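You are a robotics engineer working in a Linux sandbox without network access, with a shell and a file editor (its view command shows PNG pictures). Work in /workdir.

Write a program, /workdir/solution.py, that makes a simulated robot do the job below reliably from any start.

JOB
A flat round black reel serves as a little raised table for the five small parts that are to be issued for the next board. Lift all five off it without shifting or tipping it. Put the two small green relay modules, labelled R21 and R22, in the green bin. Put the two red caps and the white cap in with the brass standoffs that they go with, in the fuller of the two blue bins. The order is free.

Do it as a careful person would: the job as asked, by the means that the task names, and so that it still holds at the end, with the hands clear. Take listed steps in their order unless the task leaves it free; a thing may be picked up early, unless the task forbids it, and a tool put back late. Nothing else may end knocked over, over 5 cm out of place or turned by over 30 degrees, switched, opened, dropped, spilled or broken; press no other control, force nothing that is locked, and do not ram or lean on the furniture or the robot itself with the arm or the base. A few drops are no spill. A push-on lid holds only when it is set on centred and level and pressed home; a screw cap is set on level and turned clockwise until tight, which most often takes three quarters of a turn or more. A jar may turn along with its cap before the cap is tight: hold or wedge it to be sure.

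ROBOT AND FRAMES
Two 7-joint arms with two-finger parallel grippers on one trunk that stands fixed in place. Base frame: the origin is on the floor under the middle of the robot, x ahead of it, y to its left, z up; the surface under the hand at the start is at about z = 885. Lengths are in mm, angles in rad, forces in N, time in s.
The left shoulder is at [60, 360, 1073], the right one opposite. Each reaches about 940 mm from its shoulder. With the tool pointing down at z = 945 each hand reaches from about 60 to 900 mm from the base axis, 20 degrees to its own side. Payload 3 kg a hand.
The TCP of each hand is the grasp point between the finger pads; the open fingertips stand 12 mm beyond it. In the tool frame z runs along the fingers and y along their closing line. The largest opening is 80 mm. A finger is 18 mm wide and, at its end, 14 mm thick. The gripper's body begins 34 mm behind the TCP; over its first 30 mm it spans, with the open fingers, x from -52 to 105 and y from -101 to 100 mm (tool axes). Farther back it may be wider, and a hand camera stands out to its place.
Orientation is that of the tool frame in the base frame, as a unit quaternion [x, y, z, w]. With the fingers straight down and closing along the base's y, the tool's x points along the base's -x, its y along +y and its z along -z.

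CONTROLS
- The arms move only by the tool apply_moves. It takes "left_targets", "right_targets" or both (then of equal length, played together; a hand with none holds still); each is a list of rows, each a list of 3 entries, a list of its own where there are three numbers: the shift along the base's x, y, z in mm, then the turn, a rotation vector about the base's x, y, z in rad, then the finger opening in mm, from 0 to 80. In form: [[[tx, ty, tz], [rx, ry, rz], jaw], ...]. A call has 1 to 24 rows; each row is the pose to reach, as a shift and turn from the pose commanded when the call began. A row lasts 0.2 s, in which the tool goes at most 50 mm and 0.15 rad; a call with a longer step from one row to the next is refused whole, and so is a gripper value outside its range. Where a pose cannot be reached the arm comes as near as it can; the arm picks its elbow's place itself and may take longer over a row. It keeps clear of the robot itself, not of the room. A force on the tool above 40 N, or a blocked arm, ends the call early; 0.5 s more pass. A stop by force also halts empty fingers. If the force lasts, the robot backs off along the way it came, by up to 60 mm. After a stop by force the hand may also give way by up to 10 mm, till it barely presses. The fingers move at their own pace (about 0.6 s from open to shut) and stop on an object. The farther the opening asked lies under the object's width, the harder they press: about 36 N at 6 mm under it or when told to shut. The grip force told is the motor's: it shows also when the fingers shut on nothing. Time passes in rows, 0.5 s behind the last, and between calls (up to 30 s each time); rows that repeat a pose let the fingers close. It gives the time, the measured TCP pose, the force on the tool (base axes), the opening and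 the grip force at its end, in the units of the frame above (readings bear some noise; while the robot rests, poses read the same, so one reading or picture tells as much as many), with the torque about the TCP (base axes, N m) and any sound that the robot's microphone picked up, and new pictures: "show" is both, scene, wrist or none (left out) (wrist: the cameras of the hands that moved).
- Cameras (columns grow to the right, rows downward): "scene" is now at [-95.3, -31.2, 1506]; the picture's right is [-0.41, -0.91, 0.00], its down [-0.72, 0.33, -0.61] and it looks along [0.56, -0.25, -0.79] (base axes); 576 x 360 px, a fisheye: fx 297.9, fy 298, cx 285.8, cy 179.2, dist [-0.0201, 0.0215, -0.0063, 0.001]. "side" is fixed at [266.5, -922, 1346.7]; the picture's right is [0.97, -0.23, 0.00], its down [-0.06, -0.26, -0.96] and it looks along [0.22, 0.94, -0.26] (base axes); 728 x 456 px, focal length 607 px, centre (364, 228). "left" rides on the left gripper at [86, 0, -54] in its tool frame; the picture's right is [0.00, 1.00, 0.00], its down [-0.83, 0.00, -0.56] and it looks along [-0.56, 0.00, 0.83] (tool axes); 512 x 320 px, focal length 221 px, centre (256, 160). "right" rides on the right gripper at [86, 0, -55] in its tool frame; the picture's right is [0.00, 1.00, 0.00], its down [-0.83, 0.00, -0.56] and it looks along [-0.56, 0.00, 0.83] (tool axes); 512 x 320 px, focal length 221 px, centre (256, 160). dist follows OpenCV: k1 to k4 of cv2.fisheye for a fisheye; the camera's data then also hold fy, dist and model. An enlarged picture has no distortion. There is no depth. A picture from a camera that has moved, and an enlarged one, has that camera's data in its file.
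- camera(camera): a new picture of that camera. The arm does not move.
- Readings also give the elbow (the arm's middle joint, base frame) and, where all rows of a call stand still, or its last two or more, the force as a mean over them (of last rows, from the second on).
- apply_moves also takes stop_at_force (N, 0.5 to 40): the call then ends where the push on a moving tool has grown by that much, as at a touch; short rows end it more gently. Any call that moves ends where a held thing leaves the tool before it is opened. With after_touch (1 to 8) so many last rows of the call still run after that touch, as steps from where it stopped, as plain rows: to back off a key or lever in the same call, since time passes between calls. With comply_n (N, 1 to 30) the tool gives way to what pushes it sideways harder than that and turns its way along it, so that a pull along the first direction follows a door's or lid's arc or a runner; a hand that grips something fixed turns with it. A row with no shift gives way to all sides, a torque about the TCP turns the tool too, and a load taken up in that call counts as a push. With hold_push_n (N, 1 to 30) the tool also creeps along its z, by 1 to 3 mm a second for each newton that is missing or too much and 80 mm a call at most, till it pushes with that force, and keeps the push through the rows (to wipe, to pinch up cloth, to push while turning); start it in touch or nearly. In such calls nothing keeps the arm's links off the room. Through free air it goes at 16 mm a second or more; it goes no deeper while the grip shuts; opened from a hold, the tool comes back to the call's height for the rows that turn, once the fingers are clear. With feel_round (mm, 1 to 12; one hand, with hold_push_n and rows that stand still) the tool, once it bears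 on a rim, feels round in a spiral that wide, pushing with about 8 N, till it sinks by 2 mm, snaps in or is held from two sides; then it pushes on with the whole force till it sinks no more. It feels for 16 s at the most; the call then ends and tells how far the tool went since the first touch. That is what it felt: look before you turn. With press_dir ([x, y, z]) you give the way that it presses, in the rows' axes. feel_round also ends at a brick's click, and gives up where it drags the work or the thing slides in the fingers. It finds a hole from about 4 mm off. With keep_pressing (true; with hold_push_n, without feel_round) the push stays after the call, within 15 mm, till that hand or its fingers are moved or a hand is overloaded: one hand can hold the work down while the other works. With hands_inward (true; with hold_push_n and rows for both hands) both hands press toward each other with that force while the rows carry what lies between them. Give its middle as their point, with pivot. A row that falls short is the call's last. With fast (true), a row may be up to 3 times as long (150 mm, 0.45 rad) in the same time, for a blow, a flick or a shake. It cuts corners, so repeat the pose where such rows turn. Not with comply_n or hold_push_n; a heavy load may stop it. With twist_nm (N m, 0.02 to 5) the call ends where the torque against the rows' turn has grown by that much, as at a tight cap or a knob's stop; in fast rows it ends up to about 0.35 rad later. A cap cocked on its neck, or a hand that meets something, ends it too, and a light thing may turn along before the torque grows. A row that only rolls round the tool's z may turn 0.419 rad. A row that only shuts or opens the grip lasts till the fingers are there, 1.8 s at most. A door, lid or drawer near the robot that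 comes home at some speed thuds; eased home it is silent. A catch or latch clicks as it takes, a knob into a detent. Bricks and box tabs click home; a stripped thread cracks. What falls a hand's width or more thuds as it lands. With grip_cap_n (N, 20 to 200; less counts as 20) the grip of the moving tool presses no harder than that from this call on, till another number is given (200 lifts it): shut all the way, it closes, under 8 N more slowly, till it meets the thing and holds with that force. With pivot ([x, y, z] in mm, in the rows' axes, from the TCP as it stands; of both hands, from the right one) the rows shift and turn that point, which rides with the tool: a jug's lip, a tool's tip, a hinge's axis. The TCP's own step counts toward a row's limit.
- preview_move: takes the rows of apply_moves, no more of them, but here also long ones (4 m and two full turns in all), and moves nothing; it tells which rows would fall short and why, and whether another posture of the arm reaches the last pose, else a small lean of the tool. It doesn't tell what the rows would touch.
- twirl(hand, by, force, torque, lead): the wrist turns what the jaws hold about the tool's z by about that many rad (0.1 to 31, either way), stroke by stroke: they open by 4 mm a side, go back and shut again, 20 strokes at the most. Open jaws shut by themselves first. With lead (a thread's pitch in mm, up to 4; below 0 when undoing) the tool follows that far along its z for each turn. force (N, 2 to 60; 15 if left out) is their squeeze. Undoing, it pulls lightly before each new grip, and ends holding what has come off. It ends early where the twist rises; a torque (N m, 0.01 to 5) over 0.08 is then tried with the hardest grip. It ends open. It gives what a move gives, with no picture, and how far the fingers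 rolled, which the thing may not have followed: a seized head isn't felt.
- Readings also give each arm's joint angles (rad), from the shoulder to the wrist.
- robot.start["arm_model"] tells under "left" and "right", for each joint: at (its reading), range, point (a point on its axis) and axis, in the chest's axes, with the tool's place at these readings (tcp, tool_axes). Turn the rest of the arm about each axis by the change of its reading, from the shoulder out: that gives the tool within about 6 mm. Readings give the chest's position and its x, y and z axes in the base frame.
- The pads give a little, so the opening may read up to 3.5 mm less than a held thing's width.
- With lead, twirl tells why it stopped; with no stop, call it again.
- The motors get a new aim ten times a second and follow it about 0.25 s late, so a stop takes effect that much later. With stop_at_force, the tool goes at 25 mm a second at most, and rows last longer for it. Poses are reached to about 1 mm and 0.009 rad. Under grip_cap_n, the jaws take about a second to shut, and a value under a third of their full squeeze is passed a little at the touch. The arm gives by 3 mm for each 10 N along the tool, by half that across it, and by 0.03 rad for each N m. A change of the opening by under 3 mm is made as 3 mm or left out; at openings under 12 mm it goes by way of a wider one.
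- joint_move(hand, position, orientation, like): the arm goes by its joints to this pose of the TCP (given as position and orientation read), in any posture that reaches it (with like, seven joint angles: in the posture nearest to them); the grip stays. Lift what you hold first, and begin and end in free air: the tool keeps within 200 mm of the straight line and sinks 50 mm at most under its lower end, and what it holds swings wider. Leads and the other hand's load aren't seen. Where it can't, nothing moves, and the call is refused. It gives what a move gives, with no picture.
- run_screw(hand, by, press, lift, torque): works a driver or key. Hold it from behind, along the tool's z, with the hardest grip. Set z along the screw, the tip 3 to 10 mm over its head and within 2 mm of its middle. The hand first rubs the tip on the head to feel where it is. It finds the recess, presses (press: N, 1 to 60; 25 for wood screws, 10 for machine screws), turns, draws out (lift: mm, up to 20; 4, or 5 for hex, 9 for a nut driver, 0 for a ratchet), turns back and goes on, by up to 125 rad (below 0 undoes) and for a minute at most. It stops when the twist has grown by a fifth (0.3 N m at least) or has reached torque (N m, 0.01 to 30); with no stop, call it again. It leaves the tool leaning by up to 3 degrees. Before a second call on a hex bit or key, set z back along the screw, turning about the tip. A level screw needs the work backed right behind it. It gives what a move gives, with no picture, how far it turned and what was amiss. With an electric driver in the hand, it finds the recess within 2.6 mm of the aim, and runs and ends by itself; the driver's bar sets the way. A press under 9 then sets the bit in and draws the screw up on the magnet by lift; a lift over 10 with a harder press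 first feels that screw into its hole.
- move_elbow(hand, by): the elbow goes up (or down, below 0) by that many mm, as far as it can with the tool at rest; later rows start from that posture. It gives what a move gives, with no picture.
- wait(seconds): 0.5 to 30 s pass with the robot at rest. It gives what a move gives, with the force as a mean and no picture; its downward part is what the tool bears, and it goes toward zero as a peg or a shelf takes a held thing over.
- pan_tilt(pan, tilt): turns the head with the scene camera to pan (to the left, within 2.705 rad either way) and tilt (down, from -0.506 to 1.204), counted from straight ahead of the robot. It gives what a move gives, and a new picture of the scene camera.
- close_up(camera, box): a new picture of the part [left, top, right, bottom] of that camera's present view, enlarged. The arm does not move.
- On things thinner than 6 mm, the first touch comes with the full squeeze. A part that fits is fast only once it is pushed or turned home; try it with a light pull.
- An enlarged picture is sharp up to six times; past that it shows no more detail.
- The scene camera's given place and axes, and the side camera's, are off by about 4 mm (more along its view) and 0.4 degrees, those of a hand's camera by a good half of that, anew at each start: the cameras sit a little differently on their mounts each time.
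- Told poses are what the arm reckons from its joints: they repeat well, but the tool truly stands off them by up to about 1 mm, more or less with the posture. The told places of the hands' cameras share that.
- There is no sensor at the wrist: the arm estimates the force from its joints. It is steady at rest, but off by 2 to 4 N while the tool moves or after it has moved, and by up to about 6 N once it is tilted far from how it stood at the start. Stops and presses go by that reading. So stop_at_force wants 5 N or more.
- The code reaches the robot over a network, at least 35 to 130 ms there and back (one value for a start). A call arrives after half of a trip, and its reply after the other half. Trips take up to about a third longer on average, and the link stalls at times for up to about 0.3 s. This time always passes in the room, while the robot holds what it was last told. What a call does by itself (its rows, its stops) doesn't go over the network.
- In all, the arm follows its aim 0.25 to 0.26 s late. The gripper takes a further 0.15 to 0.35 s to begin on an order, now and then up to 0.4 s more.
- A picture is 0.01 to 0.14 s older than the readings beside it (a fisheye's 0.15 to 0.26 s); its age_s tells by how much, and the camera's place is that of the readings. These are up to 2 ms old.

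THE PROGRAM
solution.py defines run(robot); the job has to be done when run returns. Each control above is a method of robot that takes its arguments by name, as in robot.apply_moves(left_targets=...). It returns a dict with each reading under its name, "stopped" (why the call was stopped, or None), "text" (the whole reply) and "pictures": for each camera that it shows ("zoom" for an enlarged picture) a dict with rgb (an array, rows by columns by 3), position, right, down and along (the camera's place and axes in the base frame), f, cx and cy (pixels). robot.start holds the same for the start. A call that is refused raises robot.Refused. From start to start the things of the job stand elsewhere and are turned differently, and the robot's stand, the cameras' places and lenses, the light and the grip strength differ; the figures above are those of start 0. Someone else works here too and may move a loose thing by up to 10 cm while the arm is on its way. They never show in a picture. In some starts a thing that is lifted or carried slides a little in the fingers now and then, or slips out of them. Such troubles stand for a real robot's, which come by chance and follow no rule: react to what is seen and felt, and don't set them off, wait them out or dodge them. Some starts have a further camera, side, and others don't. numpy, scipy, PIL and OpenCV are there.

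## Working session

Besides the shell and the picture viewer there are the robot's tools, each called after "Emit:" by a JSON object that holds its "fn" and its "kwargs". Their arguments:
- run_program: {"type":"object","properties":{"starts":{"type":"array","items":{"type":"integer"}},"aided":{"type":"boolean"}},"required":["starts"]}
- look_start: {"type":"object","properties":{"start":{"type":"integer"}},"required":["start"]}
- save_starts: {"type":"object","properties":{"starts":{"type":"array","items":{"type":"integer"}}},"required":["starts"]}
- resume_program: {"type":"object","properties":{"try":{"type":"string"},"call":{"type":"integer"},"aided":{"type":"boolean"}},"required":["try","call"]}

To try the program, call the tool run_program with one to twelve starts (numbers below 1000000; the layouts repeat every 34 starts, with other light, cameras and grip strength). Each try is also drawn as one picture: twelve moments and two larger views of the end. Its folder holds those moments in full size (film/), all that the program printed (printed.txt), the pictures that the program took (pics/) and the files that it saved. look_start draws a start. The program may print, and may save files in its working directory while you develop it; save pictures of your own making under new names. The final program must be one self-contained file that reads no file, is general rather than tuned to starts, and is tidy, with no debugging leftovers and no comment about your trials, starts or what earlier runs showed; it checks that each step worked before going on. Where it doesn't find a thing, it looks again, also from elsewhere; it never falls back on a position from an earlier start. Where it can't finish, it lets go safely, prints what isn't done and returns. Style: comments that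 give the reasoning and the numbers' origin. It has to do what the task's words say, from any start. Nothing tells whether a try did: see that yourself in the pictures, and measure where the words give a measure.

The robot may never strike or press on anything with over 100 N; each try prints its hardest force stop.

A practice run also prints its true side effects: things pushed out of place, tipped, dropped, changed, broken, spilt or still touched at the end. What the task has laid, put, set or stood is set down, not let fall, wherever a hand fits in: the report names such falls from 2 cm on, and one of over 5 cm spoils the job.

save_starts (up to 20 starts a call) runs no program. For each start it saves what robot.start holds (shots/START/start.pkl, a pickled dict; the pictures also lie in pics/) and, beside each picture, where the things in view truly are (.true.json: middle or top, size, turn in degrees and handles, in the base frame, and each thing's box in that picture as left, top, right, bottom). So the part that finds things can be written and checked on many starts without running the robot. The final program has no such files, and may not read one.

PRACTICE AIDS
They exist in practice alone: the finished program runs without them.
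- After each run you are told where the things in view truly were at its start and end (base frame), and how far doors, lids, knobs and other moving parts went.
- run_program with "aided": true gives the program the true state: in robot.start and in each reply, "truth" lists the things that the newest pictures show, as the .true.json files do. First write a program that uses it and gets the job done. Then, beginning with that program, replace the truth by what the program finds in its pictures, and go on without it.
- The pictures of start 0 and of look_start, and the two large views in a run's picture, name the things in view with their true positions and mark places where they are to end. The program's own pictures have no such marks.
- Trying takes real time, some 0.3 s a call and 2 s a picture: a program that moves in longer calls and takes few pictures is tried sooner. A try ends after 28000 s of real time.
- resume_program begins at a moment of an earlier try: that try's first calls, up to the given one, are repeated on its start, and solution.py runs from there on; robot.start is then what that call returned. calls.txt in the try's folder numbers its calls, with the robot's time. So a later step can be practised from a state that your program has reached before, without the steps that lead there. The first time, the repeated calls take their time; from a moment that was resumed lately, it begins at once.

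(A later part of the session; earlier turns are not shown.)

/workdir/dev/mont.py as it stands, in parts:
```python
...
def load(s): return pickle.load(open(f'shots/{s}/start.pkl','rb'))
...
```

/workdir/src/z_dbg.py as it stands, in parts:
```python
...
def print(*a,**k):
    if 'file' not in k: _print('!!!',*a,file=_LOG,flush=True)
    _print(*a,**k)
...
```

```bash
cd /workdir && cat src/f_job.py
```

```text
# ---------------------------------------------------------------- the job

WANTED = {'module': 2, 'red cap': 2, 'white cap': 1}        # modules first: that frees room round the caps
BIN_OF = {'module': 'green bin', 'red cap': 'blue bin', 'white cap': 'blue bin'}
CRUISE = BENCH + REEL_HEIGHT + 75       # a held module then passes 34 mm over the tallest part on the reel
TOUCH = 6                               # N; the force reading wanders by up to 4 N in motion
PATIENCE = 8                            # so many steps may go wrong before the job is given up


class Job:
    def __init__(self, robot):
        self.robot = robot
        self.arms = [Arm(robot, 'right'), Arm(robot, 'left')]
        self.arm = self.arms[0]         # the arm at work; the other one stays parked
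        self.held = None                # (part, grip) while something is in the fingers
        self.fixtures = {}              # reel, green bin, (fuller) blue bin and spare bin
        self.heap_view = None           # the last view into the blue bin
        self.contents = {kind: [] for kind in WANTED}       # what was put or seen in the bins
        self.lifted = dict.fromkeys(WANTED, 0)
        self.counted = dict.fromkeys(WANTED, 0)             # the most that one look has shown in its bin
        self.slips = []                 # places where a part left the fingers, not yet searched
        self.blocked = []               # tool poses at which the hand touched something unforeseen

    # ------------------------------------------------------------ moving

    def move(self, poses, step=42.0, **options):
        """Moves the arm at work and tells if it touched. Any stop that wasn't asked for is trouble."""
        stopped = self.arm.follow(poses, step, **options)
        if self.held and self.arm.opening < 5:
            kind, self.held = self.held[0].kind, None
            self.slips.append(self.arm.pose[:3, 3])
            raise Trouble(f'the {kind} slipped out of the fingers')
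        if stopped and 'stop_at_force' not in options:
            raise Trouble(f'the arm was stopped: {stopped}')
        if not stopped and np.linalg.norm(self.arm.pose[:3, 3] - poses[-1][:3, 3]) > 6:
            raise Trouble('the arm fell short of its aim')
        return bool(stopped)

    def aloft(self, pose):
        """The pose at cruising height: straight above, or back along the fingers where that is too far."""
        rise = max(0.0, CRUISE - pose[2, 3])
        if self.arm.strain(raised(pose, rise)) < 0.5:
            return raised(pose, rise)
        return pose @ frame([0, 0, rise / pose[2, 2]])

    def route(self, pose):
        return [self.aloft(self.arm.pose), self.aloft(pose), pose]

    def park(self):
        """Takes the arm at work up and out to its side, and unwinds it there."""
        arm = self.arm
        x, y = arm.shoulder
        rest = pointing([x + 280, 1.8 * y, 1250], 0)
        arm.jaw = 80.0
        if arm.can_follow(self.route(rest)):
            self.move(self.route(rest))
        else:                                       # higher first: a move by the joints may sink by 50 mm
            arm.follow([self.aloft(arm.pose), self.aloft(arm.pose) @ frame([0, 0, -90])])
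        if (arm.is_wound() or apart(arm.pose, rest) > 20) and not arm.unwind(rest):
            raise Trouble('the arm could not be parked')

    def in_turn(self, options, change, limit):
        """Yields the best (merit, arm, ...) options with that arm put to work; changing arms costs merit."""
        for _ in range(min(limit, len(options))):
            options.sort(key=lambda option: option[0] - change * (option[1] is not self.arm))
            if not self.held and (options[-1][1] is not self.arm or self.arm.is_wound()):
                self.park()
                self.arm = options[-1][1]
            yield options.pop()

    # ------------------------------------------------------------ looking

    def view(self, hiding=()):
        """A picture from the hand at work. What it holds, and the things given, hide what is behind them."""
        hiding = list(hiding)
        if self.held:
            part, grip = self.held
            hiding.append(part.at(self.arm.pose @ np.linalg.inv(grip.pose)))
        return self.arm.view([solid for thing in hiding for solid in thing.solids])

    def look(self, point, slants, distance, hiding=(), turn=0.0):
        """Views of a point from above, one for each slant, with the hand turned by about `turn`.

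        For a far point the views slant more, looking outward. None come back if none can be reached.
        """
        options = []
        for arm, way, more in itertools.product([self.arm] if self.held else self.arms,
                                                np.arange(12) * np.pi / 6, (0, 0.2, 0.4, 0.6)):
            poses = [vantage(point, arm.yaw + turn + way, slant + more, distance, CRUISE, self.held)
                     for slant in slants]
            strain = max(map(arm.strain, poses))
            turning = abs(abs(arm.unwound(poses[0])[3] - arm.yaw) - turn)
            if strain < 1.2:
                options.append((-5 * strain - turning - 10 * more, arm, poses))
        for _, arm, poses in self.in_turn(options, 6, 12):
            if arm.can_follow(self.route(poses[0]) + poses[1:]):
                if not self.held:
                    arm.jaw = 80.0
                views = []
                for pose in poses:
                    self.move(self.route(pose))
                    views.append(self.view(hiding))
                return views
        return []

    def head_views(self):
        """Wide views from the head: ahead first, then to either side."""
        for pan, tilt in ((0.0, 0.8), (0.45, 0.9), (-0.45, 0.9)):
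            self.robot.pan_tilt(pan=pan, tilt=tilt)
            yield View(self.robot.camera(camera='scene')['pictures']['scene'])

    def inspect(self, kind, near, turn):
        """Finds the reel or a bin near a place with the hand camera, and notes it; tells if it did."""
        point = np.array([*near[:2], BENCH + sum(FIXTURES[kind][2:])])
        if kind == 'reel':
            views = self.look(point, (0.3, -0.4), 230, turn=turn)
        else:
            views = self.look(point, (0,), 290, [self.fixtures['reel']], turn)
        found = views and find_fixtures(views, kind, near, 160)
        if kind == 'blue bin' and found:
            if len(found) < 2:                      # the fuller one can only be told by seeing both
                return False
            found = sorted(found[:2], key=lambda container: -brass_share(views[0], container))
            self.fixtures['spare bin'], self.heap_view = found[1], views[0]
        if found:
            self.fixtures[kind] = found[0]
        return bool(found)

    def locate(self, kind, views):
        """Takes hints from wide views until the hand camera bears one out, from one side or another."""
        for view in views:
            hints = [thing.place for thing in find_fixtures([view], kind, [550, 0], 550)[:2]]
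            if kind == 'blue bin' and len(hints) == 2 and np.linalg.norm(hints[0] - hints[1]) < 200:
                hints = [np.mean(hints, 0)]
            if any(self.inspect(kind, hint, turn) for hint in hints for turn in (0.0, 1.0)):
                return
            if not self.held:
                self.park()
        raise Trouble(f'the {kind} was not found')

    def relocate(self, kind):
        """A thing that is not where it was has been moved by 10 cm at most."""
        known = [self.fixtures[name].place for name in (kind, 'spare bin')[:1 + (kind == 'blue bin')]]
        if not any(self.inspect(kind, np.mean(known, 0), turn) for turn in (0.0, 1.0)):
            self.locate(kind, self.head_views())

    def overview(self, kind, turn):
        """Views of the reel or a bin, whose pose is brought up to date. The far bin allows only one."""
        for _ in range(2):
            thing = self.fixtures[kind]
            views = self.look(thing.place + FIXTURES[kind][2] * UP, (0,) if kind == 'blue bin' else (0.1, -0.35),
                              200, [self.fixtures['reel']] * (kind != 'reel'), turn)
            seen = fit(views, thing, 10)
            if seen.support > 0.5:
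                self.fixtures[kind] = seen
                return views
            self.relocate(kind)
        raise Trouble(f'the {kind} can no longer be made out')

    def parts_on_reel(self, turn=0.0):
        """Labels and glare on a module's board can look like a white cap, so nothing there counts."""
        views, parts = self.overview('reel', turn), []
        reel = self.fixtures['reel']
        for kind, count in WANTED.items():
            modules = [part for part in parts if part.kind == 'module']
            parts += [part for part in find_parts(views, kind, reel.place, REEL_RADIUS)
                      if np.linalg.norm((part.middle - reel.place)[:2]) < REEL_RADIUS
                      and not any(is_on_board(part, module) for module in modules)][:count]
        return parts

    def parts_in_bin(self, views, name, kind):
        container = self.fixtures[name]
        floor = container.place + {'green bin': BIN_FLOOR, 'spare bin': BIN_FLOOR + 3, 'blue bin': 15}[name] * UP
        return [part for part in find_parts(views, kind, floor, 80, container.model[0][0])
                if is_inside(part, container)]

    def count_contents(self, name, turn=0.0):
        """Looks into a bin and counts its parts. One that is hidden by another is still there."""
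        views = self.overview(name, turn)
        for kind in WANTED:
            if BIN_OF[kind] == name:
                seen = self.parts_in_bin(views, name, kind)[:min(self.lifted[kind], WANTED[kind])]
                self.counted[kind] = max(self.counted[kind], len(seen))
                if len(seen) >= len(self.contents[kind]):
                    self.contents[kind] = seen
        if name == 'blue bin':
            self.heap_view = views[0]

    def missing(self, loose=()):
        """The kinds of which a part was seen neither in its bin nor among the loose ones."""
        return [kind for kind, count in WANTED.items()
                if self.counted[kind] + sum(part.kind == kind for part in loose) < count]

    def strays_near(self, place, kinds):
        """Parts of these kinds on the bench round a place, or there in a bin that isn't theirs."""
        floor = np.array([*place[:2], BENCH])
        views = self.look(floor, (0.2, -0.3), 220, [self.fixtures['reel']])
        bins = [name for name in self.fixtures if name != 'reel']
        strays = []
        for kind in kinds if views else ():
            # The reel and the bins have the parts' colours; what lies in a bin is sought on its own floor.
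            found = [part for part in find_parts(views, kind, floor, 130, 'bench')
                     if not any(is_inside(part, self.fixtures[name]) for name in bins)]
            for name in bins:
                if name != BIN_OF[kind] and np.linalg.norm((self.fixtures[name].place - floor)[:2]) < 130:
                    found += self.parts_in_bin(views, name, kind)
            strays += found[:1]
        return strays

    def search(self, loose):
        """Adds the missing parts to the loose ones, as far as they can be found.

        It looks into their bins and at the reel from another side, then where they slipped, along
        the ways to their bins, and round the reel.
        """
        for name, turn in itertools.product(('green bin', 'blue bin'), (0.0, 1.5)):
            if any(BIN_OF[kind] == name and self.lifted[kind] for kind in self.missing(loose)):
                self.count_contents(name, turn)
        if self.missing(loose):
            loose = max(loose, self.parts_on_reel(1.5), key=len)
        kinds, reel = self.missing(loose), self.fixtures['reel'].place
        ways = [place for kind in kinds for place in np.linspace(self.fixtures[BIN_OF[kind]].place, reel, 5)[:-1]]
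        places, self.slips = [*self.slips, *ways, *(reel + drum(150, (0,), corners=6))], []
        for i, place in enumerate(places if kinds else ()):
            if all(np.linalg.norm((place - earlier)[:2]) > 50 for earlier in places[:i]):
                strays = self.strays_near(place, kinds)
                if strays:
                    return strays + loose
        return loose

    # ------------------------------------------------------------ planning

    def obstacles(self, others=()):
        return columns([*self.fixtures.values(), *itertools.chain(*self.contents.values()), *others])

    def doubt(self, tool):
        """How much speaks against a tool pose for being like one at which the hand was blocked."""
        return sum(8 * max(0, abs(tool[:3, 1] @ other[:3, 1]) - 0.5)
                   for other in self.blocked if apart(tool, other) < 15)

    def spots(self, arms, kind, grip):
        """Where these arms can set such a part down, as (merit, arm, tool pose), the best first."""
        container, obstacles, rated = self.fixtures[BIN_OF[kind]], self.obstacles(), []
        if kind == 'module':
            spots = list(module_spots(container, grip, obstacles, self.fixtures['reel'], not self.contents[kind]))
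        for arm in arms:
            if kind != 'module':
                spots = cap_spots(arm, container, grip, obstacles, self.heap_view)
            rated += sorted([(merit - 4 * strain - self.doubt(tool), arm, tool) for merit, tool in spots
                             for strain in [max(arm.strain(tool), arm.strain(raised(tool, 55)))] if strain < 1.2],
                            key=by_merit)[:4]
        return sorted(rated, key=by_merit)

    def plan(self, part, others):
        """The grip that leaves most room at both ends of the way; its arm is put to work."""
        ground = (Hull(drum(300, (0,), *part.middle[:2], corners=4)[:, :2]), part.foot)
        obstacles, roomy = [*self.obstacles(others), ground], []
        for grip in grips(part):
            tool = part.pose @ grip.pose
            if tool[2, 2] < -0.65:                  # the fingers point down, within 50 degrees
                hand = np.vstack([hand_points(grip.wide) - back * UP for back in (0, 16, 32)])
                room = clearance(carry(tool, hand), obstacles)
                if room > 2:
                    roomy.append((room - grip.cost - self.doubt(tool), grip, tool))
        options, spots = [], None
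        for ease, grip, tool in sorted(roomy, key=by_merit)[:14 if part.kind == 'module' else None]:
            if spots is None or part.kind == 'module':      # a cap is round, so its grip doesn't matter there
                spots = self.spots(self.arms, part.kind, grip)
            for arm in self.arms:
                strain = max(arm.strain(tool), arm.strain(raised(tool, 60)))
                for merit, _, goal in [spot for spot in spots if spot[1] is arm and strain < 1.2][:2]:
                    turning = abs(arm.unwound(goal)[3] - arm.unwound(tool)[3])
                    options.append((ease + merit - 4 * strain - 0.3 * turning, arm, grip, goal))
        for _, arm, grip, goal in self.in_turn(options, 1.5, 20):
            tool, above = part.pose @ grip.pose, raised(goal, 55)
            if arm.can_follow([*self.route(tool), self.aloft(tool), self.aloft(above), above, goal]):
                return grip
        return None

    # ------------------------------------------------------------ handling

    def pick(self, part, grip):
        """Comes in along the fingers with a look on the way and one at the end, grips and lifts."""
        arm = self.arm
        arm.jaw = grip.wide
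        self.move(self.route(raised(part.pose @ grip.pose @ frame([0, 0, -32]), 28)))
        for back in (32, 0):
            tool = part.pose @ grip.pose
            if self.move([tool @ frame([0, 0, -back])], 5, stop_at_force=TOUCH):
                self.blocked.append(tool)
                raise Trouble(f'the hand touched something beside the {part.kind}')
            seen = fit([self.view()], part, 6)
            if seen.support < 0.35 or apart(seen.pose, part.pose) > (7 if back else 4.5):
                raise Trouble(f'the {part.kind} is not where it was')
            if back:                                # a cap's turn means nothing, and the grip keeps its own
                part = seen if part.kind == 'module' else part.at(frame(seen.middle - part.middle) @ part.pose)
        if not -4.5 < arm.grip(0) - grip.width < 4:         # the pads give by up to 3.5 mm
            arm.grip(grip.wide)
            self.blocked.append(tool)
            raise Trouble(f'the fingers did not shut on the {part.kind}')
        self.held = part, grip
        self.lifted[part.kind] += 1
        self.move([raised(tool, 20)], 8)

    def set_down(self):
        """Takes a last look from just over the bin, goes down to a touch and lets go."""
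        arm, (part, grip) = self.arm, self.held
        name = BIN_OF[part.kind]
        for _ in range(4):
            container = self.fixtures[name]
            goal = next((tool for _, _, tool in self.spots([arm], part.kind, grip)
                         if arm.can_follow([*self.route(raised(tool, 55)), tool])), None)
            if goal is None:
                break
            self.move(self.route(raised(goal, 55)), 32)
            seen = fit([self.view([self.fixtures['reel']])], container, 4, NUDGE)
            if seen.support > 0.4:
                goal = seen.pose @ np.linalg.inv(container.pose) @ goal
                self.move([raised(goal, 50)])
                touched = self.move([goal], 4, stop_at_force=TOUCH)
                # A part that has slid in the fingers, or meets the heap, touches early. Even the low
                # front rim would stop it higher, 29.5 mm over the floor.
                there = part.at(arm.pose @ np.linalg.inv(grip.pose))
                height = there.foot - container.place[2] - BIN_FLOOR
                if not touched or height < 27 or arm.pose[2, 3] < goal[2, 3] + 5:
                    self.contents[part.kind].append(there)
                    self.let_go()
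                    return
                self.blocked.append(goal)
                self.move([raised(goal, 55)], 20)
            self.relocate(name)
        raise Trouble(f'no way was found to set the {part.kind} down in the {name}')

    def let_go(self):
        grip, self.held = self.held[1], None
        self.arm.grip(grip.loose)
        self.move([raised(self.arm.pose, 15)], 8)
        self.move([raised(self.arm.pose, 40)], 20)

    def back_off(self):
        """After trouble: what is still held goes back to where it lay, and the hand rises clear."""
        if self.held:
            part, grip = self.held
            tool = raised(part.pose @ grip.pose, 3)         # it may have slid, and must not press on the reel
            self.move(self.route(raised(tool, 20)), 32)
            self.move([tool], 3, stop_at_force=TOUCH)
            self.let_go()
        if self.arm.pose[2, 3] < CRUISE - 45:
            self.move([raised(self.arm.pose, 45)], 20)

    def transfer(self, parts):
        """Takes the first of these parts that can be gripped to its bin, and looks whether it is there."""
        for part in parts:
            grip = self.plan(part, [other for other in parts if other is not part])
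            if grip:
                self.pick(part, grip)
                self.set_down()
                self.count_contents(BIN_OF[part.kind])
                return
        raise Trouble('no part can be gripped as they lie')

    def work(self):
        for self.arm in reversed(self.arms):
            self.park()
            self.view()                             # a second picture of the fingers, for the camera's place
        first = [next(self.head_views())]
        for kind in FIXTURES:
            self.locate(kind, itertools.chain(first, self.head_views()))
        for _ in range(sum(WANTED.values()) + 1 + PATIENCE):
            try:
                self.back_off()
                loose = self.parts_on_reel()
                if self.missing(loose) and (self.slips or not loose):
                    loose = self.search(loose)
                if not loose:
                    return
                self.transfer(loose)
            except Trouble as trouble:
                print(f'Trying again: {trouble}.')


def run(robot):
    job = Job(robot)
    for step in (job.work, job.back_off, job.park):
        try:
            step()
        except (Trouble, robot.Refused) as trouble:
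            print(f'Giving up: {trouble}.')
    for kind in job.missing():
        print(f'Not done: {job.counted[kind]} of {WANTED[kind]} {kind}(s) seen in the {BIN_OF[kind]}.')
    if not job.missing():
        print('Done: all five parts were seen in their bins.')
```

Emit:
{"fn": "run_program", "kwargs": {"starts": [6,29,22,11,21], "aided": true}}

```text
start 6: the program ran to its end; ended at 280 s after 857 calls; force stops 0; side effects: none; picture: runs/016_start6/film.png
truly, at the start (base frame, mm): relay module middle [455.0, -53.0, 977.0], turned -90.0 degrees; green pass bin top [461.0, 73.0, 888.0], turned -153.0 degrees; relay module middle [455.0, -147.0, 977.0], turned -90.0 degrees; red dust cap middle [375.0, -40.0, 974.0], turned -90.0 degrees; main standoff bin top [911.0, -114.0, 916.0], turned -90.0 degrees; white dust cap middle [350.0, -100.0, 974.0], turned -90.0 degrees; red dust cap middle [375.0, -160.0, 974.0], turned -90.0 degrees; component reel middle [420.0, -100.0, 958.0], turned -90.0 degrees; freshly soldered board middle [640.0, 200.0, 890.0], turned -90.0 degrees; steel screw middle [618.0, -9.0, 891.0], turned -53.0 degrees; steel screw middle [639.0, -9.0, 891.0], turned -29.0 degrees; steel screw middle [661.0, -9.0, 891.0], turned -5.0 degrees; green pass bin middle [460.0, 72.0, 907.0], turned -153.0 degrees; grey screw dish middle [641.0, -30.0, 892.0], turned -90.0 degrees; steel screw middle [617.0, -45.0, 891.0], turned -41.0 degrees; steel screw middle [638.0, -45.0, 891.0], turned -17.0 degrees
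truly, at the end (base frame, mm): relay module middle [441.0, 62.0, 900.0], turned 117.0 degrees; green pass bin top [461.0, 73.0, 888.0], turned -153.0 degrees; relay module middle [488.0, 86.0, 900.0], turned -63.0 degrees; red dust cap middle [375.0, -40.0, 974.0], turned -90.0 degrees; main standoff bin top [911.0, -114.0, 916.0], turned -90.0 degrees; white dust cap middle [350.0, -100.0, 974.0], turned -90.0 degrees; red dust cap middle [375.0, -160.0, 974.0], turned -90.0 degrees; component reel middle [420.0, -100.0, 958.0], turned -90.0 degrees; route card middle [570.0, 650.0, 886.0], turned -90.0 degrees
truly, parts that move: front left spare board standoff turns from 0 (shut) to 1440 (open) degrees: 0 at the start, 0 to 0 on the way, 0 at the end; left edge near spare board standoff turns from 0 (shut) to 1440 (open) degrees: 1440 at the start, 1440 to 1440 on the way, 1440 at the end; second row middle spare board standoff turns from 0 (shut) to 1440 (open) degrees: 1440 at the start, 1440 to 1440 on the way, 1440 at the end; third row left spare board standoff turns from 0 (shut) to 1440 (open) degrees: 1440 at the start, 1440 to 1440 on the way, 1440 at the end; driver spindle slides from 0 (shut) to 8 (open) mm: -0 at the start, -0 to -0 on the way, -0 at the end; left edge far spare board standoff turns from 0 (shut) to 1440 (open) degrees: 1440 at the start, 1440 to 1440 on the way, 1440 at the end; hexagon socket turns from 0 (shut) to 360 (open) degrees: 0 at the start, 0 to 0 on the way, 0 at the end
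Trying again: no part can be gripped as they lie.
Trying again: no part can be gripped as they lie.
Trying again: no part can be gripped as they lie.
Trying again: no part can be gripped as they lie.
Trying again: no part can be gripped as they lie.
Trying again: no part can be gripped as they lie.
Trying again: no part can be gripped as they lie.
Trying again: no part can be gripped as they lie.
Trying again: no part can be gripped as they lie.
Trying again: no part can be gripped as they lie.
Trying again: no part can be gripped as they lie.
Trying again: no part can be gripped as they lie.
Not done: 1 of 2 module(s) seen in the green bin.
Not done: 0 of 2 red cap(s) seen in the blue bin.
Not done: 0 of 1 white cap(s) seen in the blue bin.

start 29: the program ran to its end; ended at 425 s after 849 calls; force stops 0; side effects: none; picture: runs/016_start29/film.png
truly, at the start (base frame, mm): relay module middle [405.0, -3.0, 977.0], turned -90.0 degrees; green pass bin top [374.0, 126.0, 888.0], turned -128.0 degrees; relay module middle [405.0, -97.0, 977.0], turned -90.0 degrees; red dust cap middle [325.0, 10.0, 974.0], turned -90.0 degrees; main standoff bin top [861.0, -64.0, 916.0], turned -90.0 degrees; white dust cap middle [300.0, -50.0, 974.0], turned -90.0 degrees; red dust cap middle [325.0, -110.0, 974.0], turned -90.0 degrees; component reel middle [370.0, -50.0, 958.0], turned -90.0 degrees; bowl controller plug middle [886.0, 440.0, 1100.0], turned -90.0 degrees; amber standoff driver middle [573.0, -220.0, 913.0], turned 180.0 degrees; freshly soldered board middle [590.0, 250.0, 890.0], turned -90.0 degrees; bowl controller cord middle [860.0, 465.0, 1027.0]; driver spindle middle [555.0, -106.0, 916.0], slid to -0.0 (shut 0.0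, open 8.0); feed rate dial middle [741.0, 442.0, 928.0], turned to -45.0 degrees (shut -45.0, open 45.0); hexagon socket middle [555.0, -81.0, 916.0], turned to 0.0 degrees (shut 0.0, open 360.0); steel screw middle [618.0, 40.0, 891.0], turned -5.0 degrees
truly, at the end (base frame, mm): relay module middle [358.0, 108.0, 900.0], turned 141.0 degrees; green pass bin top [374.0, 126.0, 888.0], turned -128.0 degrees; relay module middle [399.0, 158.0, 900.0], turned 141.0 degrees; red dust cap middle [325.0, 10.0, 974.0], turned -90.0 degrees; white dust cap middle [300.0, -50.0, 974.0], turned -90.0 degrees; red dust cap middle [325.0, -110.0, 974.0], turned -90.0 degrees; component reel middle [370.0, -50.0, 958.0], turned -90.0 degrees; route card middle [520.0, 700.0, 886.0], turned -90.0 degrees; orange driver cord middle [557.0, -689.0, 892.0]; antistatic brush middle [540.0, 480.0, 902.0], turned -80.0 degrees; front right spare board standoff middle [631.0, -608.0, 917.0], turned to 0.0 degrees (shut 0.0, open 1440.0)
truly, parts that move: driver spindle slides from 0 (shut) to 8 (open) mm: -0 at the start, -0 to -0 on the way, -0 at the end; feed rate dial turns from -45 (shut) to 45 (open) degrees: -45 at the start, -45 to -45 on the way, -45 at the end; hexagon socket turns from 0 (shut) to 360 (open) degrees: 0 at the start, 0 to 0 on the way, 0 at the end; front left spare board standoff turns from 0 (shut) to 1440 (open) degrees: 0 at the start, 0 to 0 on the way, 0 at the end; left edge near spare board standoff turns from 0 (shut) to 1440 (open) degrees: 1440 at the start, 1440 to 1440 on the way, 1440 at the end; front right spare board standoff turns from 0 (shut) to 1440 (open) degrees: 0 at the start, 0 to 0 on the way, 0 at the end
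Trying again: no way was found to set the module down in the green bin.
Trying again: no part can be gripped as they lie.
Trying again: no part can be gripped as they lie.
Trying again: no part can be gripped as they lie.
Trying again: no part can be gripped as they lie.
Trying again: no part can be gripped as they lie.
Trying again: no part can be gripped as they lie.
Trying again: no part can be gripped as they lie.
Trying again: no part can be gripped as they lie.
Trying again: no part can be gripped as they lie.
Trying again: no part can be gripped as they lie.
Trying again: no part can be gripped as they lie.
Not done: 0 of 2 red cap(s) seen in the blue bin.
Not done: 0 of 1 white cap(s) seen in the blue bin.

start 22: the program ran to its end; ended at 284 s after 867 calls; force stops 0; side effects: none; picture: runs/016_start22/film.png
truly, at the start (base frame, mm): relay module middle [455.0, -3.0, 977.0], turned -90.0 degrees; green pass bin top [468.0, 211.0, 888.0], turned 114.0 degrees; relay module middle [455.0, -97.0, 977.0], turned -90.0 degrees; red dust cap middle [375.0, 10.0, 974.0], turned -90.0 degrees; main standoff bin top [911.0, -64.0, 916.0], turned -90.0 degrees; white dust cap middle [350.0, -50.0, 974.0], turned -90.0 degrees; red dust cap middle [375.0, -110.0, 974.0], turned -90.0 degrees; component reel middle [420.0, -50.0, 958.0], turned -90.0 degrees; amber standoff driver middle [623.0, -220.0, 913.0], turned 180.0 degrees; driver spindle middle [605.0, -106.0, 916.0], slid to -0.0 (shut 0.0, open 8.0); hexagon socket middle [605.0, -81.0, 916.0], turned to 0.0 degrees (shut 0.0, open 360.0); green pass bin middle [468.0, 212.0, 907.0], turned 114.0 degrees; freshly soldered board middle [640.0, 250.0, 890.0], turned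 -90.0 degrees; brass standoff middle [765.0, -86.0, 923.0], turned -152.0 degrees; left edge near spare board standoff middle [776.0, -392.0, 914.0], turned to 1440.0 degrees (shut 0.0, open 1440.0); brass standoff middle [769.0, -68.0, 925.0], turned 65.0 degrees
truly, at the end (base frame, mm): relay module middle [458.0, 233.0, 900.0], turned -156.0 degrees; green pass bin top [468.0, 211.0, 888.0], turned 114.0 degrees; relay module middle [487.0, 176.0, 900.0], turned 25.0 degrees; red dust cap middle [375.0, 10.0, 974.0], turned -90.0 degrees; main standoff bin top [911.0, -64.0, 916.0], turned -90.0 degrees; white dust cap middle [350.0, -50.0, 974.0], turned -90.0 degrees; red dust cap middle [375.0, -110.0, 974.0], turned -90.0 degrees; component reel middle [420.0, -50.0, 958.0], turned -90.0 degrees; route card middle [570.0, 700.0, 886.0], turned -90.0 degrees; orange driver cord middle [607.0, -689.0, 892.0]
truly, parts that move: driver spindle slides from 0 (shut) to 8 (open) mm: -0 at the start, -0 to -0 on the way, -0 at the end; hexagon socket turns from 0 (shut) to 360 (open) degrees: 0 at the start, 0 to 0 on the way, 0 at the end; left edge near spare board standoff turns from 0 (shut) to 1440 (open) degrees: 1440 at the start, 1440 to 1440 on the way, 1440 at the end; feed rate dial turns from -45 (shut) to 45 (open) degrees: -45 at the start, -45 to -45 on the way, -45 at the end
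Trying again: no part can be gripped as they lie.
Trying again: no part can be gripped as they lie.
Trying again: no part can be gripped as they lie.
Trying again: no part can be gripped as they lie.
Trying again: no part can be gripped as they lie.
Trying again: no part can be gripped as they lie.
Trying again: no part can be gripped as they lie.
Trying again: no part can be gripped as they lie.
Trying again: no part can be gripped as they lie.
Trying again: no part can be gripped as they lie.
Trying again: no part can be gripped as they lie.
Trying again: no part can be gripped as they lie.
Not done: 0 of 2 red cap(s) seen in the blue bin.
Not done: 0 of 1 white cap(s) seen in the blue bin.

start 11: the program ran to its end; ended at 331 s after 859 calls; force stops 0; side effects: none; picture: runs/016_start11/film.png
truly, at the start (base frame, mm): relay module middle [355.0, -53.0, 977.0], turned -90.0 degrees; green pass bin top [302.0, 62.0, 888.0], turned 178.0 degrees; relay module middle [355.0, -147.0, 977.0], turned -90.0 degrees; red dust cap middle [275.0, -40.0, 974.0], turned -90.0 degrees; main standoff bin top [811.0, -114.0, 916.0], turned -90.0 degrees; white dust cap middle [250.0, -100.0, 974.0], turned -90.0 degrees; red dust cap middle [275.0, -160.0, 974.0], turned -90.0 degrees; component reel middle [320.0, -100.0, 958.0], turned -90.0 degrees; front left spare board standoff middle [584.0, -503.0, 917.0], turned to 0.0 degrees (shut 0.0, open 1440.0); green pass bin middle [301.0, 62.0, 907.0], turned 178.0 degrees; second row left spare board standoff middle [634.0, -498.0, 914.0], turned to 1440.0 degrees (shut 0.0, open 1440.0); left edge near spare board standoff middle [676.0, -442.0, 914.0], turned to 1440.0 degrees (shut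 0.0, open 1440.0); amber standoff driver middle [523.0, -270.0, 913.0], turned -180.0 degrees; third row left spare board standoff middle [684.0, -500.0, 914.0], turned to 1440.0 degrees (shut 0.0, open 1440.0); left edge far spare board standoff middle [717.0, -442.0, 914.0], turned to 1440.0 degrees (shut 0.0, open 1440.0); second row middle spare board standoff middle [611.0, -586.0, 914.0], turned to 1440.0 degrees (shut 0.0, open 1440.0)
truly, at the end (base frame, mm): relay module middle [337.0, 64.0, 900.0], turned -92.0 degrees; green pass bin top [302.0, 62.0, 888.0], turned 178.0 degrees; relay module middle [282.0, 64.0, 900.0], turned -91.0 degrees; red dust cap middle [275.0, -40.0, 974.0], turned -90.0 degrees; main standoff bin top [811.0, -114.0, 916.0], turned -90.0 degrees; white dust cap middle [250.0, -100.0, 974.0], turned -90.0 degrees; red dust cap middle [275.0, -160.0, 974.0], turned -90.0 degrees; component reel middle [320.0, -100.0, 958.0], turned -90.0 degrees; route card middle [470.0, 650.0, 886.0], turned -90.0 degrees; orange driver cord middle [507.0, -739.0, 892.0]; front right spare board standoff middle [581.0, -657.0, 917.0], turned to 0.0 degrees (shut 0.0, open 1440.0); rubber stamp middle [600.0, 690.0, 924.0], turned -90.0 degrees; second row middle spare board standoff middle [611.0, -586.0, 914.0], turned to 1440.0 degrees (shut 0.0, open 1440.0); antistatic brush middle [490.0, 430.0, 902.0], turned -80.0 degrees; ink pad middle [590.0, 560.0, 893.0], turned -90.0 degrees; front left spare board standoff middle [584.0, -503.0, 917.0], turned to 0.0 degrees (shut 0.0, open 1440.0)
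truly, parts that move: front left spare board standoff turns from 0 (shut) to 1440 (open) degrees: 0 at the start, 0 to 0 on the way, 0 at the end; second row left spare board standoff turns from 0 (shut) to 1440 (open) degrees: 1440 at the start, 1440 to 1440 on the way, 1440 at the end; left edge near spare board standoff turns from 0 (shut) to 1440 (open) degrees: 1440 at the start, 1440 to 1440 on the way, 1440 at the end; third row left spare board standoff turns from 0 (shut) to 1440 (open) degrees: 1440 at the start, 1440 to 1440 on the way, 1440 at the end; left edge far spare board standoff turns from 0 (shut) to 1440 (open) degrees: 1440 at the start, 1440 to 1440 on the way, 1440 at the end; second row middle spare board standoff turns from 0 (shut) to 1440 (open) degrees: 1440 at the start, 1440 to 1440 on the way, 1440 at the end; front right spare board standoff turns from 0 (shut) to 1440 (open) degrees: 0 at the start, 0 to 0 on the way, 0 at the end; hexagon socket turns from 0 (shut) to 360 (open) degrees: 0 at the start, 0 to 0 on the way, 0 at the end
Trying again: no part can be gripped as they lie.
Trying again: no part can be gripped as they lie.
Trying again: no part can be gripped as they lie.
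Trying again: no part can be gripped as they lie.
Trying again: no part can be gripped as they lie.
Trying again: no part can be gripped as they lie.
Trying again: no part can be gripped as they lie.
Trying again: no part can be gripped as they lie.
Trying again: no part can be gripped as they lie.
Trying again: no part can be gripped as they lie.
Trying again: no part can be gripped as they lie.
Trying again: no part can be gripped as they lie.
Not done: 0 of 2 red cap(s) seen in the blue bin.
Not done: 0 of 1 white cap(s) seen in the blue bin.

start 21: the program ran to its end; ended at 259 s after 159 calls; force stops 0; side effects: none; picture: runs/016_start21/film.png
truly, at the start (base frame, mm): relay module middle [355.0, -3.0, 977.0], turned -90.0 degrees; green pass bin top [283.0, 120.0, 888.0], turned 90.0 degrees; relay module middle [355.0, -97.0, 977.0], turned -90.0 degrees; red dust cap middle [275.0, 10.0, 974.0], turned -90.0 degrees; main standoff bin top [811.0, -64.0, 916.0], turned -90.0 degrees; white dust cap middle [250.0, -50.0, 974.0], turned -90.0 degrees; red dust cap middle [275.0, -110.0, 974.0], turned -90.0 degrees; component reel middle [320.0, -50.0, 958.0], turned -90.0 degrees; freshly soldered board middle [540.0, 250.0, 890.0], turned -90.0 degrees; amber standoff driver middle [523.0, -220.0, 913.0], turned 180.0 degrees; brass standoff middle [665.0, -86.0, 923.0], turned -152.0 degrees; left edge near spare board standoff middle [676.0, -392.0, 914.0], turned to 1440.0 degrees (shut 0.0, open 1440.0); brass standoff middle [696.0, -94.0, 919.0], turned -30.0 degrees; brass standoff middle [669.0, -68.0, 925.0], turned 65.0 degrees; brass standoff middle [669.0, -78.0, 919.0], turned -62.0 degrees; driver spindle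 middle [505.0, -106.0, 916.0], slid to -0.0 (shut 0.0, open 8.0)
truly, at the end (base frame, mm): relay module middle [282.0, 92.0, 901.0], turned -90.0 degrees; green pass bin top [283.0, 120.0, 888.0], turned 90.0 degrees; relay module middle [282.0, 154.0, 900.0], turned 180.0 degrees; red dust cap middle [836.0, -4.0, 925.0], turned -25.0 degrees; white dust cap middle [848.0, -87.0, 944.0], turned -114.0 degrees; red dust cap middle [809.0, -9.0, 925.0], turned 169.0 degrees; component reel middle [320.0, -50.0, 958.0], turned -90.0 degrees; route card middle [470.0, 700.0, 886.0], turned -90.0 degrees; orange driver cord middle [507.0, -689.0, 892.0]; front right spare board standoff middle [581.0, -608.0, 917.0], turned to 0.0 degrees (shut 0.0, open 1440.0); antistatic brush middle [490.0, 480.0, 902.0], turned -80.0 degrees; ink pad middle [590.0, 610.0, 893.0], turned -90.0 degrees; rubber stamp middle [600.0, 740.0, 924.0], turned -90.0 degrees; conveyor main switch middle [691.0, 620.0, 975.0], turned to 45.0 degrees (shut -45.0, open 45.0); second row right spare board standoff middle [634.0, -606.0, 914.0], turned to 1440.0 degrees (shut 0.0, open 1440.0)
truly, parts that move: left edge near spare board standoff turns from 0 (shut) to 1440 (open) degrees: 1440 at the start, 1440 to 1440 on the way, 1440 at the end; driver spindle slides from 0 (shut) to 8 (open) mm: -0 at the start, -0 to -0 on the way, -0 at the end; second row middle spare board standoff turns from 0 (shut) to 1440 (open) degrees: 1440 at the start, 1440 to 1440 on the way, 1440 at the end; conveyor main switch turns from -45 (shut) to 45 (open) degrees: 45 at the start, 45 to 45 on the way, 45 at the end; second row right spare board standoff turns from 0 (shut) to 1440 (open) degrees: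 1440 at the start, 1440 to 1440 on the way, 1440 at the end; front right spare board standoff turns from 0 (shut) to 1440 (open) degrees: 0 at the start, 0 to 0 on the way, 0 at the end; hexagon socket turns from 0 (shut) to 360 (open) degrees: 0 at the start, 0 to 0 on the way, 0 at the end
Done: all five parts were seen in their bins.
```

```bash
cd /workdir && cat dev/log.sh && for s in 6 29 22 11; do echo == $s; grep -c preview runs/016_start$s/log.txt; grep preview runs/016_start$s/log.txt | cut -c1-330 | head -4; done; dev/log.sh 016_start22 1 110 200
```

```text
#!/bin/bash
# usage: log.sh run from to   (condensed log)
grep -v "camera$" runs/$1/log.txt | awk '/preview/{n++; if(n>1) next} !/preview/{if(n>1) print "   ("n" previews failed)"; n=0} {print}' | sed -n "${2:-1},${3:-9999}p" | cut -c1-${4:-200}
== 6
722
#17 preview right hand would fall short: row 5, 6 (row 5: the arm is stretched; short by 68.0 mm and 4.433 rad; another posture of the arm reaches the last pose)
#18 preview right hand would fall short: row 5, 6 (row 5: the arm is stretched; short by 66.0 mm and 3.857 rad; another posture of the arm reaches the last pose)
#81 preview right hand would fall short: row 5, 6, 7, 8, 9, 10 (row 5: joint 2, 7 at its end (1 is at the shoulder); short by 6.0 mm and 0.908 rad; another posture of the arm reaches the last pose)
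#82 preview right hand would fall short: row 5, 6, 7, 8, 9, 10 (row 5: joint 2, 7 at its end (1 is at the shoulder); short by 5.0 mm and 0.646 rad; another posture of the arm reaches the last pose)
== 29
663
#26 preview right hand would fall short: row 6, 7, 8 (row 6: joint 2, 7 at its end (1 is at the shoulder); short by 5.0 mm and 0.192 rad; another posture of the arm reaches the last pose)
#54 preview right hand would fall short: row 5, 6, 7, 8 (row 5: joint 7 at its end (1 is at the shoulder); short by 5.0 mm and 1.309 rad; another posture of the arm reaches the last pose)
#64 preview right hand would fall short: row 5, 6, 7 (row 5: joint 7 at its end (1 is at the shoulder); short by 2.0 mm and 0.401 rad; another posture of the arm reaches the last pose)
#138 preview right hand would fall short: row 4, 5, 6, 7, 8, 9 (row 4: joint 7 at its end (1 is at the shoulder); short by 5.0 mm and 0.838 rad; another posture of the arm reaches the last pose)
== 22
731
#17 preview right hand would fall short: row 5, 6 (row 5: the arm is stretched; short by 77.0 mm and 4.503 rad; another posture of the arm reaches the last pose)
#18 preview right hand would fall short: row 5, 6, 7 (row 5: the arm is stretched; short by 53.0 mm and 3.665 rad; another posture of the arm reaches the last pose)
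#19 preview right hand would fall short: row 5, 6 (row 5: the arm is stretched; short by 70.0 mm and 4.939 rad; another posture of the arm reaches the last pose)
#20 preview right hand would fall short: row 5, 6 (row 5: joint 7 at its end (1 is at the shoulder); short by 13.0 mm and 0.803 rad; another posture of the arm reaches the last pose)
== 11
720
#83 preview right hand would fall short: row 4, 5, 6, 7, 8, 9 (row 4: the arm would meet the robot's body; short by 34.0 mm and 0.82 rad; another posture of the arm reaches the last pose)
#84 preview right hand would fall short: row 5, 6, 7, 8, 9, 10 (row 5: the arm would meet the robot's body; short by 18.0 mm and 0.611 rad; another posture of the arm reaches the last pose)
#85 preview right hand would fall short: row 4, 5, 6, 7, 8, 9 (row 4: the arm would meet the robot's body; short by 43.0 mm and 1.047 rad; another posture of the arm reaches the last pose)
#86 preview right hand would fall short: row 5, 6, 7, 8, 9, 10 (row 5: the arm would meet the robot's body; short by 11.0 mm and 0.349 rad; another posture of the arm reaches the last pose)
#2 4s l [339, 649, 1250] w=80.0 
#5 9s r [340, -647, 1250] w=80.0 
#7 pan_tilt
    find_fixtures [reel] -> [<reel [420.4, -49.0, 965.0] y2 t0 s0.85>] 
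#10 15s r [519, -50, 1087] w=80.0 
#12 18s r [417, -49, 1122] w=80.0 
    find_fixtures [reel] -> [<reel [420.1, -49.8, 964.5] y2 t0 s0.82>] 
    find_fixtures [green bin] -> [<green bin [469.3, 210.6, 885.0] y115 t0 s0.90> <green bin [826.2, -464.5, 885.0] y89 t0 s0.69>] 
#15 22s r [519, 183, 1121] w=80.0 
    find_fixtures [green bin] -> [<green bin [468.3, 211.0, 885.0] y115 t0 s0.88>] 
    find_fixtures [blue bin] -> [<blue bin [787.5, -57.8, 913.0] y-90 t0 s0.67> <blue bin [901.0, -62.2, 913.0] y-88 t0 s0.64>] 
#17 preview right hand would fall short: row 5, 6 (row 5: the arm is stretched; short by 77.0 mm and 4.503 rad; another posture of the arm reaches the last pose)
   (11 previews failed)
#29 29s r [600, 60, 1104] w=80.0 
#30 34s r [680, -60, 1085] w=80.0  ('sbin', 791, -62, 935, -90, 0)
#31 34s r [681, -60, 1085] w=80.0 
    find_fixtures [blue bin] -> [<blue bin [791.8, -60.0, 913.0] y-90 t0 s0.80> <blue bin [913.5, -63.9, 913.0] y-90 t0 s0.68>] 
#34 38s r [352, -51, 1074] w=80.0 
#36 40s r [406, -49, 1093] w=80.0 
    fit [] -> <reel [420.7, -49.5, 964.5] y2 t0 s0.78> 
    find_parts [module] -> [<module [456.0, -96.5, 976.3] y-90 t0 s0.77> <module [455.8, -2.6, 976.3] y-90 t0 s0.76>] 
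    find_parts [red cap] -> [<red cap [375.8, 10.7, 973.5] y-5 t0 s1.00> <red cap [376.1, -109.7, 973.5] y-3 t0 s0.98>] 
    find_parts [white cap] -> [<white cap [350.3, -49.5, 973.5] y0 t0 s0.91>] 
    plan [] -> <grip w15.2 [14.0, 3.1, 16.6] c0.0 y180> (13.5s)
#39 53s r [460, -111, 1041] w=26.7 
#40 55s r [458, -111, 1014] w=26.7 
    fit [] -> <module [455.6, -96.4, 976.3] y-90 t0 s0.81> 
#42 57s r [459, -110, 981] w=26.7 
    fit [] -> <module [455.7, -96.1, 976.3] y-90 t0 s0.75> 
#44 59s r [459, -110, 981] w=14.6 
#45 60s r [459, -110, 1001] w=14.6  ('mod', 455, -97, 997, -90, 0)
    spots [module] -> [[7.46 right [496.0, 184.0, 905.0]] [7.36 right [471.0, 170.0, 905.0]]] 
#47 65s r [496, 184, 960] w=14.6  ('mod', 485, 175, 955, 25, 3)
#48 66s r [496, 184, 960] w=14.6  ('mod', 485, 175, 955, 25, 2)
#49 camera ('pot', 420, -50, 918, -90, 0)
    fit [] -> <green bin [469.5, 211.3, 885.0] y114 t0 s0.62> 
#50 67s r [498, 184, 955] w=14.6  ('mod', 487, 175, 950, 25, 2)
#51 70s r [497, 185, 906] w=14.6  ('mod', 487, 175, 901, 25, 3)
#52 72s r [497, 184, 904] w=21.4  ('mod', 487, 176, 900, 25, 0)
#53 73s r [496, 184, 920] w=21.4 
#54 74s r [497, 184, 959] w=21.4 
#56 76s r [404, 182, 1041] w=80.0 
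#58 78s r [455, 205, 1043] w=80.0 
    fit [] -> <green bin [469.5, 210.9, 885.0] y114 t0 s0.77> 
    find_parts [module green] -> [<module [487.5, 176.7, 899.8] y25 t0 s0.80>] 
#61 82s r [353, -43, 1075] w=80.0 
#63 84s r [406, -48, 1093] w=80.0 
    fit [] -> <reel [420.7, -49.5, 964.5] y2 t0 s0.85> 
    find_parts [module] -> [<module [455.8, -2.8, 976.3] y-90 t0 s0.76>] 
    find_parts [red cap] -> [<red cap [375.8, 10.4, 973.5] y1 t0 s1.00> <red cap [376.0, -109.8, 973.5] y-2 t0 s1.00>] 
    find_parts [white cap] -> [<white cap [350.1, -49.7, 973.5] y6 t0 s0.89>] 
    plan [] -> <grip w15.2 [14.0, 3.1, 16.6] c0.0 y180> (11.4s)
#66 96s r [459, -16, 1041] w=26.7 
#67 98s r [460, -17, 1013] w=26.7 
    fit [] -> <module [455.4, -2.7, 976.3] y-90 t0 s0.83> 
#69 100s r [459, -17, 981] w=26.7 
    fit [] -> <module [455.9, -2.4, 976.3] y-90 t0 s0.70> 
#71 102s r [458, -17, 981] w=14.6  ('mod', 454, -3, 977, -90, 0)
#72 103s r [458, -16, 1001] w=14.6  ('mod', 454, -3, 997, -90, 0)
    spots [module] -> [[6.50 right [448.0, 225.0, 905.0]] [6.50 right [472.0, 239.0, 905.0]]] 
#74 107s r [448, 225, 960] w=14.6  ('mod', 459, 234, 956, -156, 0)
    fit [] -> <green bin [468.3, 209.7, 885.0] y114 t0 s0.75> 
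#76 108s r [447, 224, 954] w=14.6  ('mod', 458, 233, 950, -156, 0)
#77 111s r [447, 224, 905] w=14.6  ('mod', 458, 233, 901, -156, 0)
#78 113s r [447, 224, 905] w=21.4  ('mod', 458, 233, 900, -156, 0)
#79 114s r [447, 224, 920] w=21.4 
#80 115s r [446, 224, 959] w=21.4 
#82 119s r [527, 170, 1040] w=80.0 
#84 121s r [481, 203, 1043] w=80.0 
    fit [] -> <green bin [468.1, 211.0, 885.0] y115 t0 s0.80> 
    find_parts [module green] -> [<module [458.1, 232.7, 899.8] y-156 t0 s0.84> <module [486.2, 176.9, 899.8] y25 t0 s0.79>] 
#87 125s r [476, -90, 1074] w=80.0 
#89 127s r [432, -58, 1093] w=80.0 
    fit [] -> <reel [419.9, -49.4, 964.5] y2 t0 s0.99> 
    find_parts [module] -> [] 
    find_parts [red cap] -> [<red cap [374.9, -109.3, 973.5] y8 t0 s1.00> <red cap [375.0, 10.6, 973.5] y-1 t0 s0.95>] 
    find_parts [white cap] -> [<white cap [350.0, -49.4, 973.5] y-3 t0 s0.77>] 
#91 preview right hand would fall short: row 5, 6, 7, 8, 9, 10 (row 5: joint 2, 7 at its end (1 is at the shoulder); short by 2.0 mm and 0.489 rad; another posture of the arm reaches the last pose)
   (20 previews failed)
    plan [] -> None (47.0s)
#111 preview right hand would fall short: row 5, 6, 7, 8, 9, 10 (row 5: joint 2, 7 at its end (1 is at the shoulder); short by 5.0 mm and 0.768 rad; another posture of the arm reaches the last pose)
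   (20 previews failed)
    plan [] -> None (45.7s)
#131 preview right hand would fall short: row 5, 6, 7, 8, 9, 10 (row 5: joint 7 at its end (1 is at the shoulder); short by 3.0 mm and 0.698 rad; another posture of the arm reaches the last pose)
   (20 previews failed)
    plan [] -> None (48.5s)
!!! Trying again: no part can be gripped as they lie.
#152 136s r [476, -89, 1074] w=80.0 
#154 138s r [431, -58, 1093] w=80.0 
    fit [] -> <reel [419.9, -49.5, 964.5] y5 t0 s0.98> 
    find_parts [module] -> [] 
    find_parts [red cap] -> [<red cap [374.9, -109.5, 973.5] y6 t0 s1.00> <red cap [375.0, 10.3, 973.5] y-2 t0 s0.93>] 
    find_parts [white cap] -> [<white cap [350.3, -49.5, 975.0] y-4 t10 s0.88>] 
#156 preview right hand would fall short: row 5, 6, 7, 8, 9, 10 (row 5: joint 2, 7 at its end (1 is at the shoulder); short by 3.0 mm and 0.489 rad; another posture of the arm reaches the last pose)
   (20 previews failed)
    plan [] -> None (47.8s)
#176 preview right hand would fall short: row 5, 6, 7, 8, 9, 10 (row 5: joint 2, 7 at its end (1 is at the shoulder); short by 6.0 mm and 0.75 rad; another posture of the arm reaches the last pose)
   (20 previews failed)
    plan [] -> None (46.8s)
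#196 preview right hand would fall short: row 5, 6, 7, 8, 9, 10 (row 5: the arm would meet the robot's body; short by 3.0 mm and 0.698 rad; another posture of the arm reaches the last pose)
   (20 previews failed)
    plan [] -> None (46.1s)
!!! Trying again: no part can be gripped as they lie.
#217 148s r [476, -90, 1074] w=80.0 
#219 150s r [431, -58, 1092] w=80.0 
    fit [] -> <reel [419.9, -49.5, 964.5] y6 t0 s0.98> 
    find_parts [module] -> [] 
    find_parts [red cap] -> [<red cap [374.9, -109.4, 973.5] y-0 t0 s1.00> <red cap [374.9, 10.5, 973.5] y-3 t0 s0.97>] 
    find_parts [white cap] -> [<white cap [349.9, -49.6, 973.5] y-3 t0 s0.75>] 
#221 preview right hand would fall short: row 5, 6, 7, 8, 9, 10 (row 5: joint 2, 7 at its end (1 is at the shoulder); short by 2.0 mm and 0.489 rad; another posture of the arm reaches the last pose)
```

```bash
cd /workdir && ls runs/016_start22 | head; cat > dev/pv.py <<'E'
import pickle,sys,numpy as np
f=open(f'runs/{sys.argv[1]}/replies.pkl','rb'); n=0; want=[int(a) for a in sys.argv[2:]]
last=None
while True:
    try: name,kw,r=pickle.load(f)
    except EOFError: break
    if n in want:
        print('#',n,name, 'joints', last and {k:last[k] for k in last if 'joint' in k or 'position' in k and 'chest' not in k})
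        for k in kw:
            if 'targets' in k:
                for row in kw[k]: print('  ',np.round(row[0]),np.round(row[1],2), round(np.linalg.norm(row[1]),2))
        print(r['text'][:600])
    if r and 'right_joint angles' in r: last=r
    n+=1
E
python3 dev/pv.py 016_start22 17 91 111
```

```text
calls.txt
film
film.png
log.txt
pics
printed.txt
replies.pkl
solution.py
# 17 preview_move joints {'left_position': [339.8, 648.2, 1249.8], 'left_joint angles': [-0.066, -0.586, -0.529, 2.086, -0.283, 1.576, -0.52], 'right_position': [518.8, 182.9, 1120.8], 'right_joint angles': [0.494, 0.656, 0.436, 1.065, 0.131, 1.546, 1.374], "right joints allow a turn about the tool's z of": [0.698, -5.411]}
   [0. 0. 0.] [-0. -0.  0.] 0.0
   [ 67. -61.   8.] [ 0.18 -0.33  0.87] 0.94
   [ 134. -121.   17.] [ 0.22 -0.53  1.79] 1.88
   [ 201. -182.   25.] [ 0.14 -0.49  2.75] 2.8
   [ 268. -243.   33.] [-0.   -0.   -2.62] 2.62
   [ 268. -243.   33.] [-0.   -0.   -2.62] 2.62
right hand would fall short: row 5, 6 (row 5: the arm is stretched; short by 77.0 mm and 4.503 rad; another posture of the arm reaches the last pose)
# 91 preview_move joints {'left_position': [339.8, 648.2, 1249.8], 'left_joint angles': [-0.068, -0.586, -0.527, 2.086, -0.283, 1.576, -0.52], 'right_position': [432.3, -57.6, 1093.3], 'right_joint angles': [0.623, -0.213, 0.04, 2.246, 0.061, 1.121, 1.258], "right joints allow a turn about the tool's z of": [0.873, -5.061]}
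   [0. 0. 0.] [-0. -0. -0.] 0.0
   [-14. -13. -13.] [ 0.03 -0.03  1.01] 1.01
   [-29. -26. -27.] [ 0.05 -0.05  2.01] 2.01
   [-43. -39. -40.] [ 0.07 -0.05  3.02] 3.02
   [-57. -52. -53.] [-0.06  0.01 -2.26] 2.26
   [ -57.  -52. -113.] [-0.06  0.01 -2.26] 2.26
   [-57. -52. -53.] [-0.06  0.01 -2.26] 2.26
   [481. -41. -53.] [ 0.73 -0.12 -2.14] 2.27
   [481. -41. -82.] [ 0.73 -0.12 -2.14] 2.27
   [ 481.  -41. -137.] [ 0.73 -0.12 -2.14] 2.27
right hand would fall short: row 5, 6, 7, 8, 9, 10 (row 5: joint 2, 7 at its end (1 is at the shoulder); short by 2.0 mm and 0.489 rad; another posture of the arm reaches the last pose)
# 111 preview_move joints {'left_position': [339.8, 648.2, 1249.8], 'left_joint angles': [-0.068, -0.586, -0.527, 2.086, -0.283, 1.576, -0.52], 'right_position': [432.3, -57.6, 1093.3], 'right_joint angles': [0.623, -0.213, 0.04, 2.246, 0.061, 1.121, 1.258], "right joints allow a turn about the tool's z of": [0.873, -5.061]}
   [0. 0. 0.] [-0. -0. -0.] 0.0
   [-14.  17. -13.] [ 0.03 -0.03  1.01] 1.01
   [-29.  34. -27.] [ 0.05 -0.05  2.01] 2.01
   [-43.  51. -40.] [ 0.07 -0.05  3.02] 3.02
   [-57.  68. -53.] [-0.06  0.01 -2.26] 2.26
   [ -57.   68. -113.] [-0.06  0.01 -2.26] 2.26
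   [-57.  68. -53.] [-0.06  0.01 -2.26] 2.26
   [481. -41. -53.] [ 0.73 -0.12 -2.14] 2.27
   [481. -41. -82.] [ 0.73 -0.12 -2.14] 2.27
   [ 481.  -41. -137.] [ 0.73 -0.12 -2.14] 2.27
right hand would fall short: row 5, 6, 7, 8, 9, 10 (row 5: joint 2, 7 at its end (1 is at the shoulder); short by 5.0 mm and 0.768 rad; another posture of the arm reaches the last pose)
```

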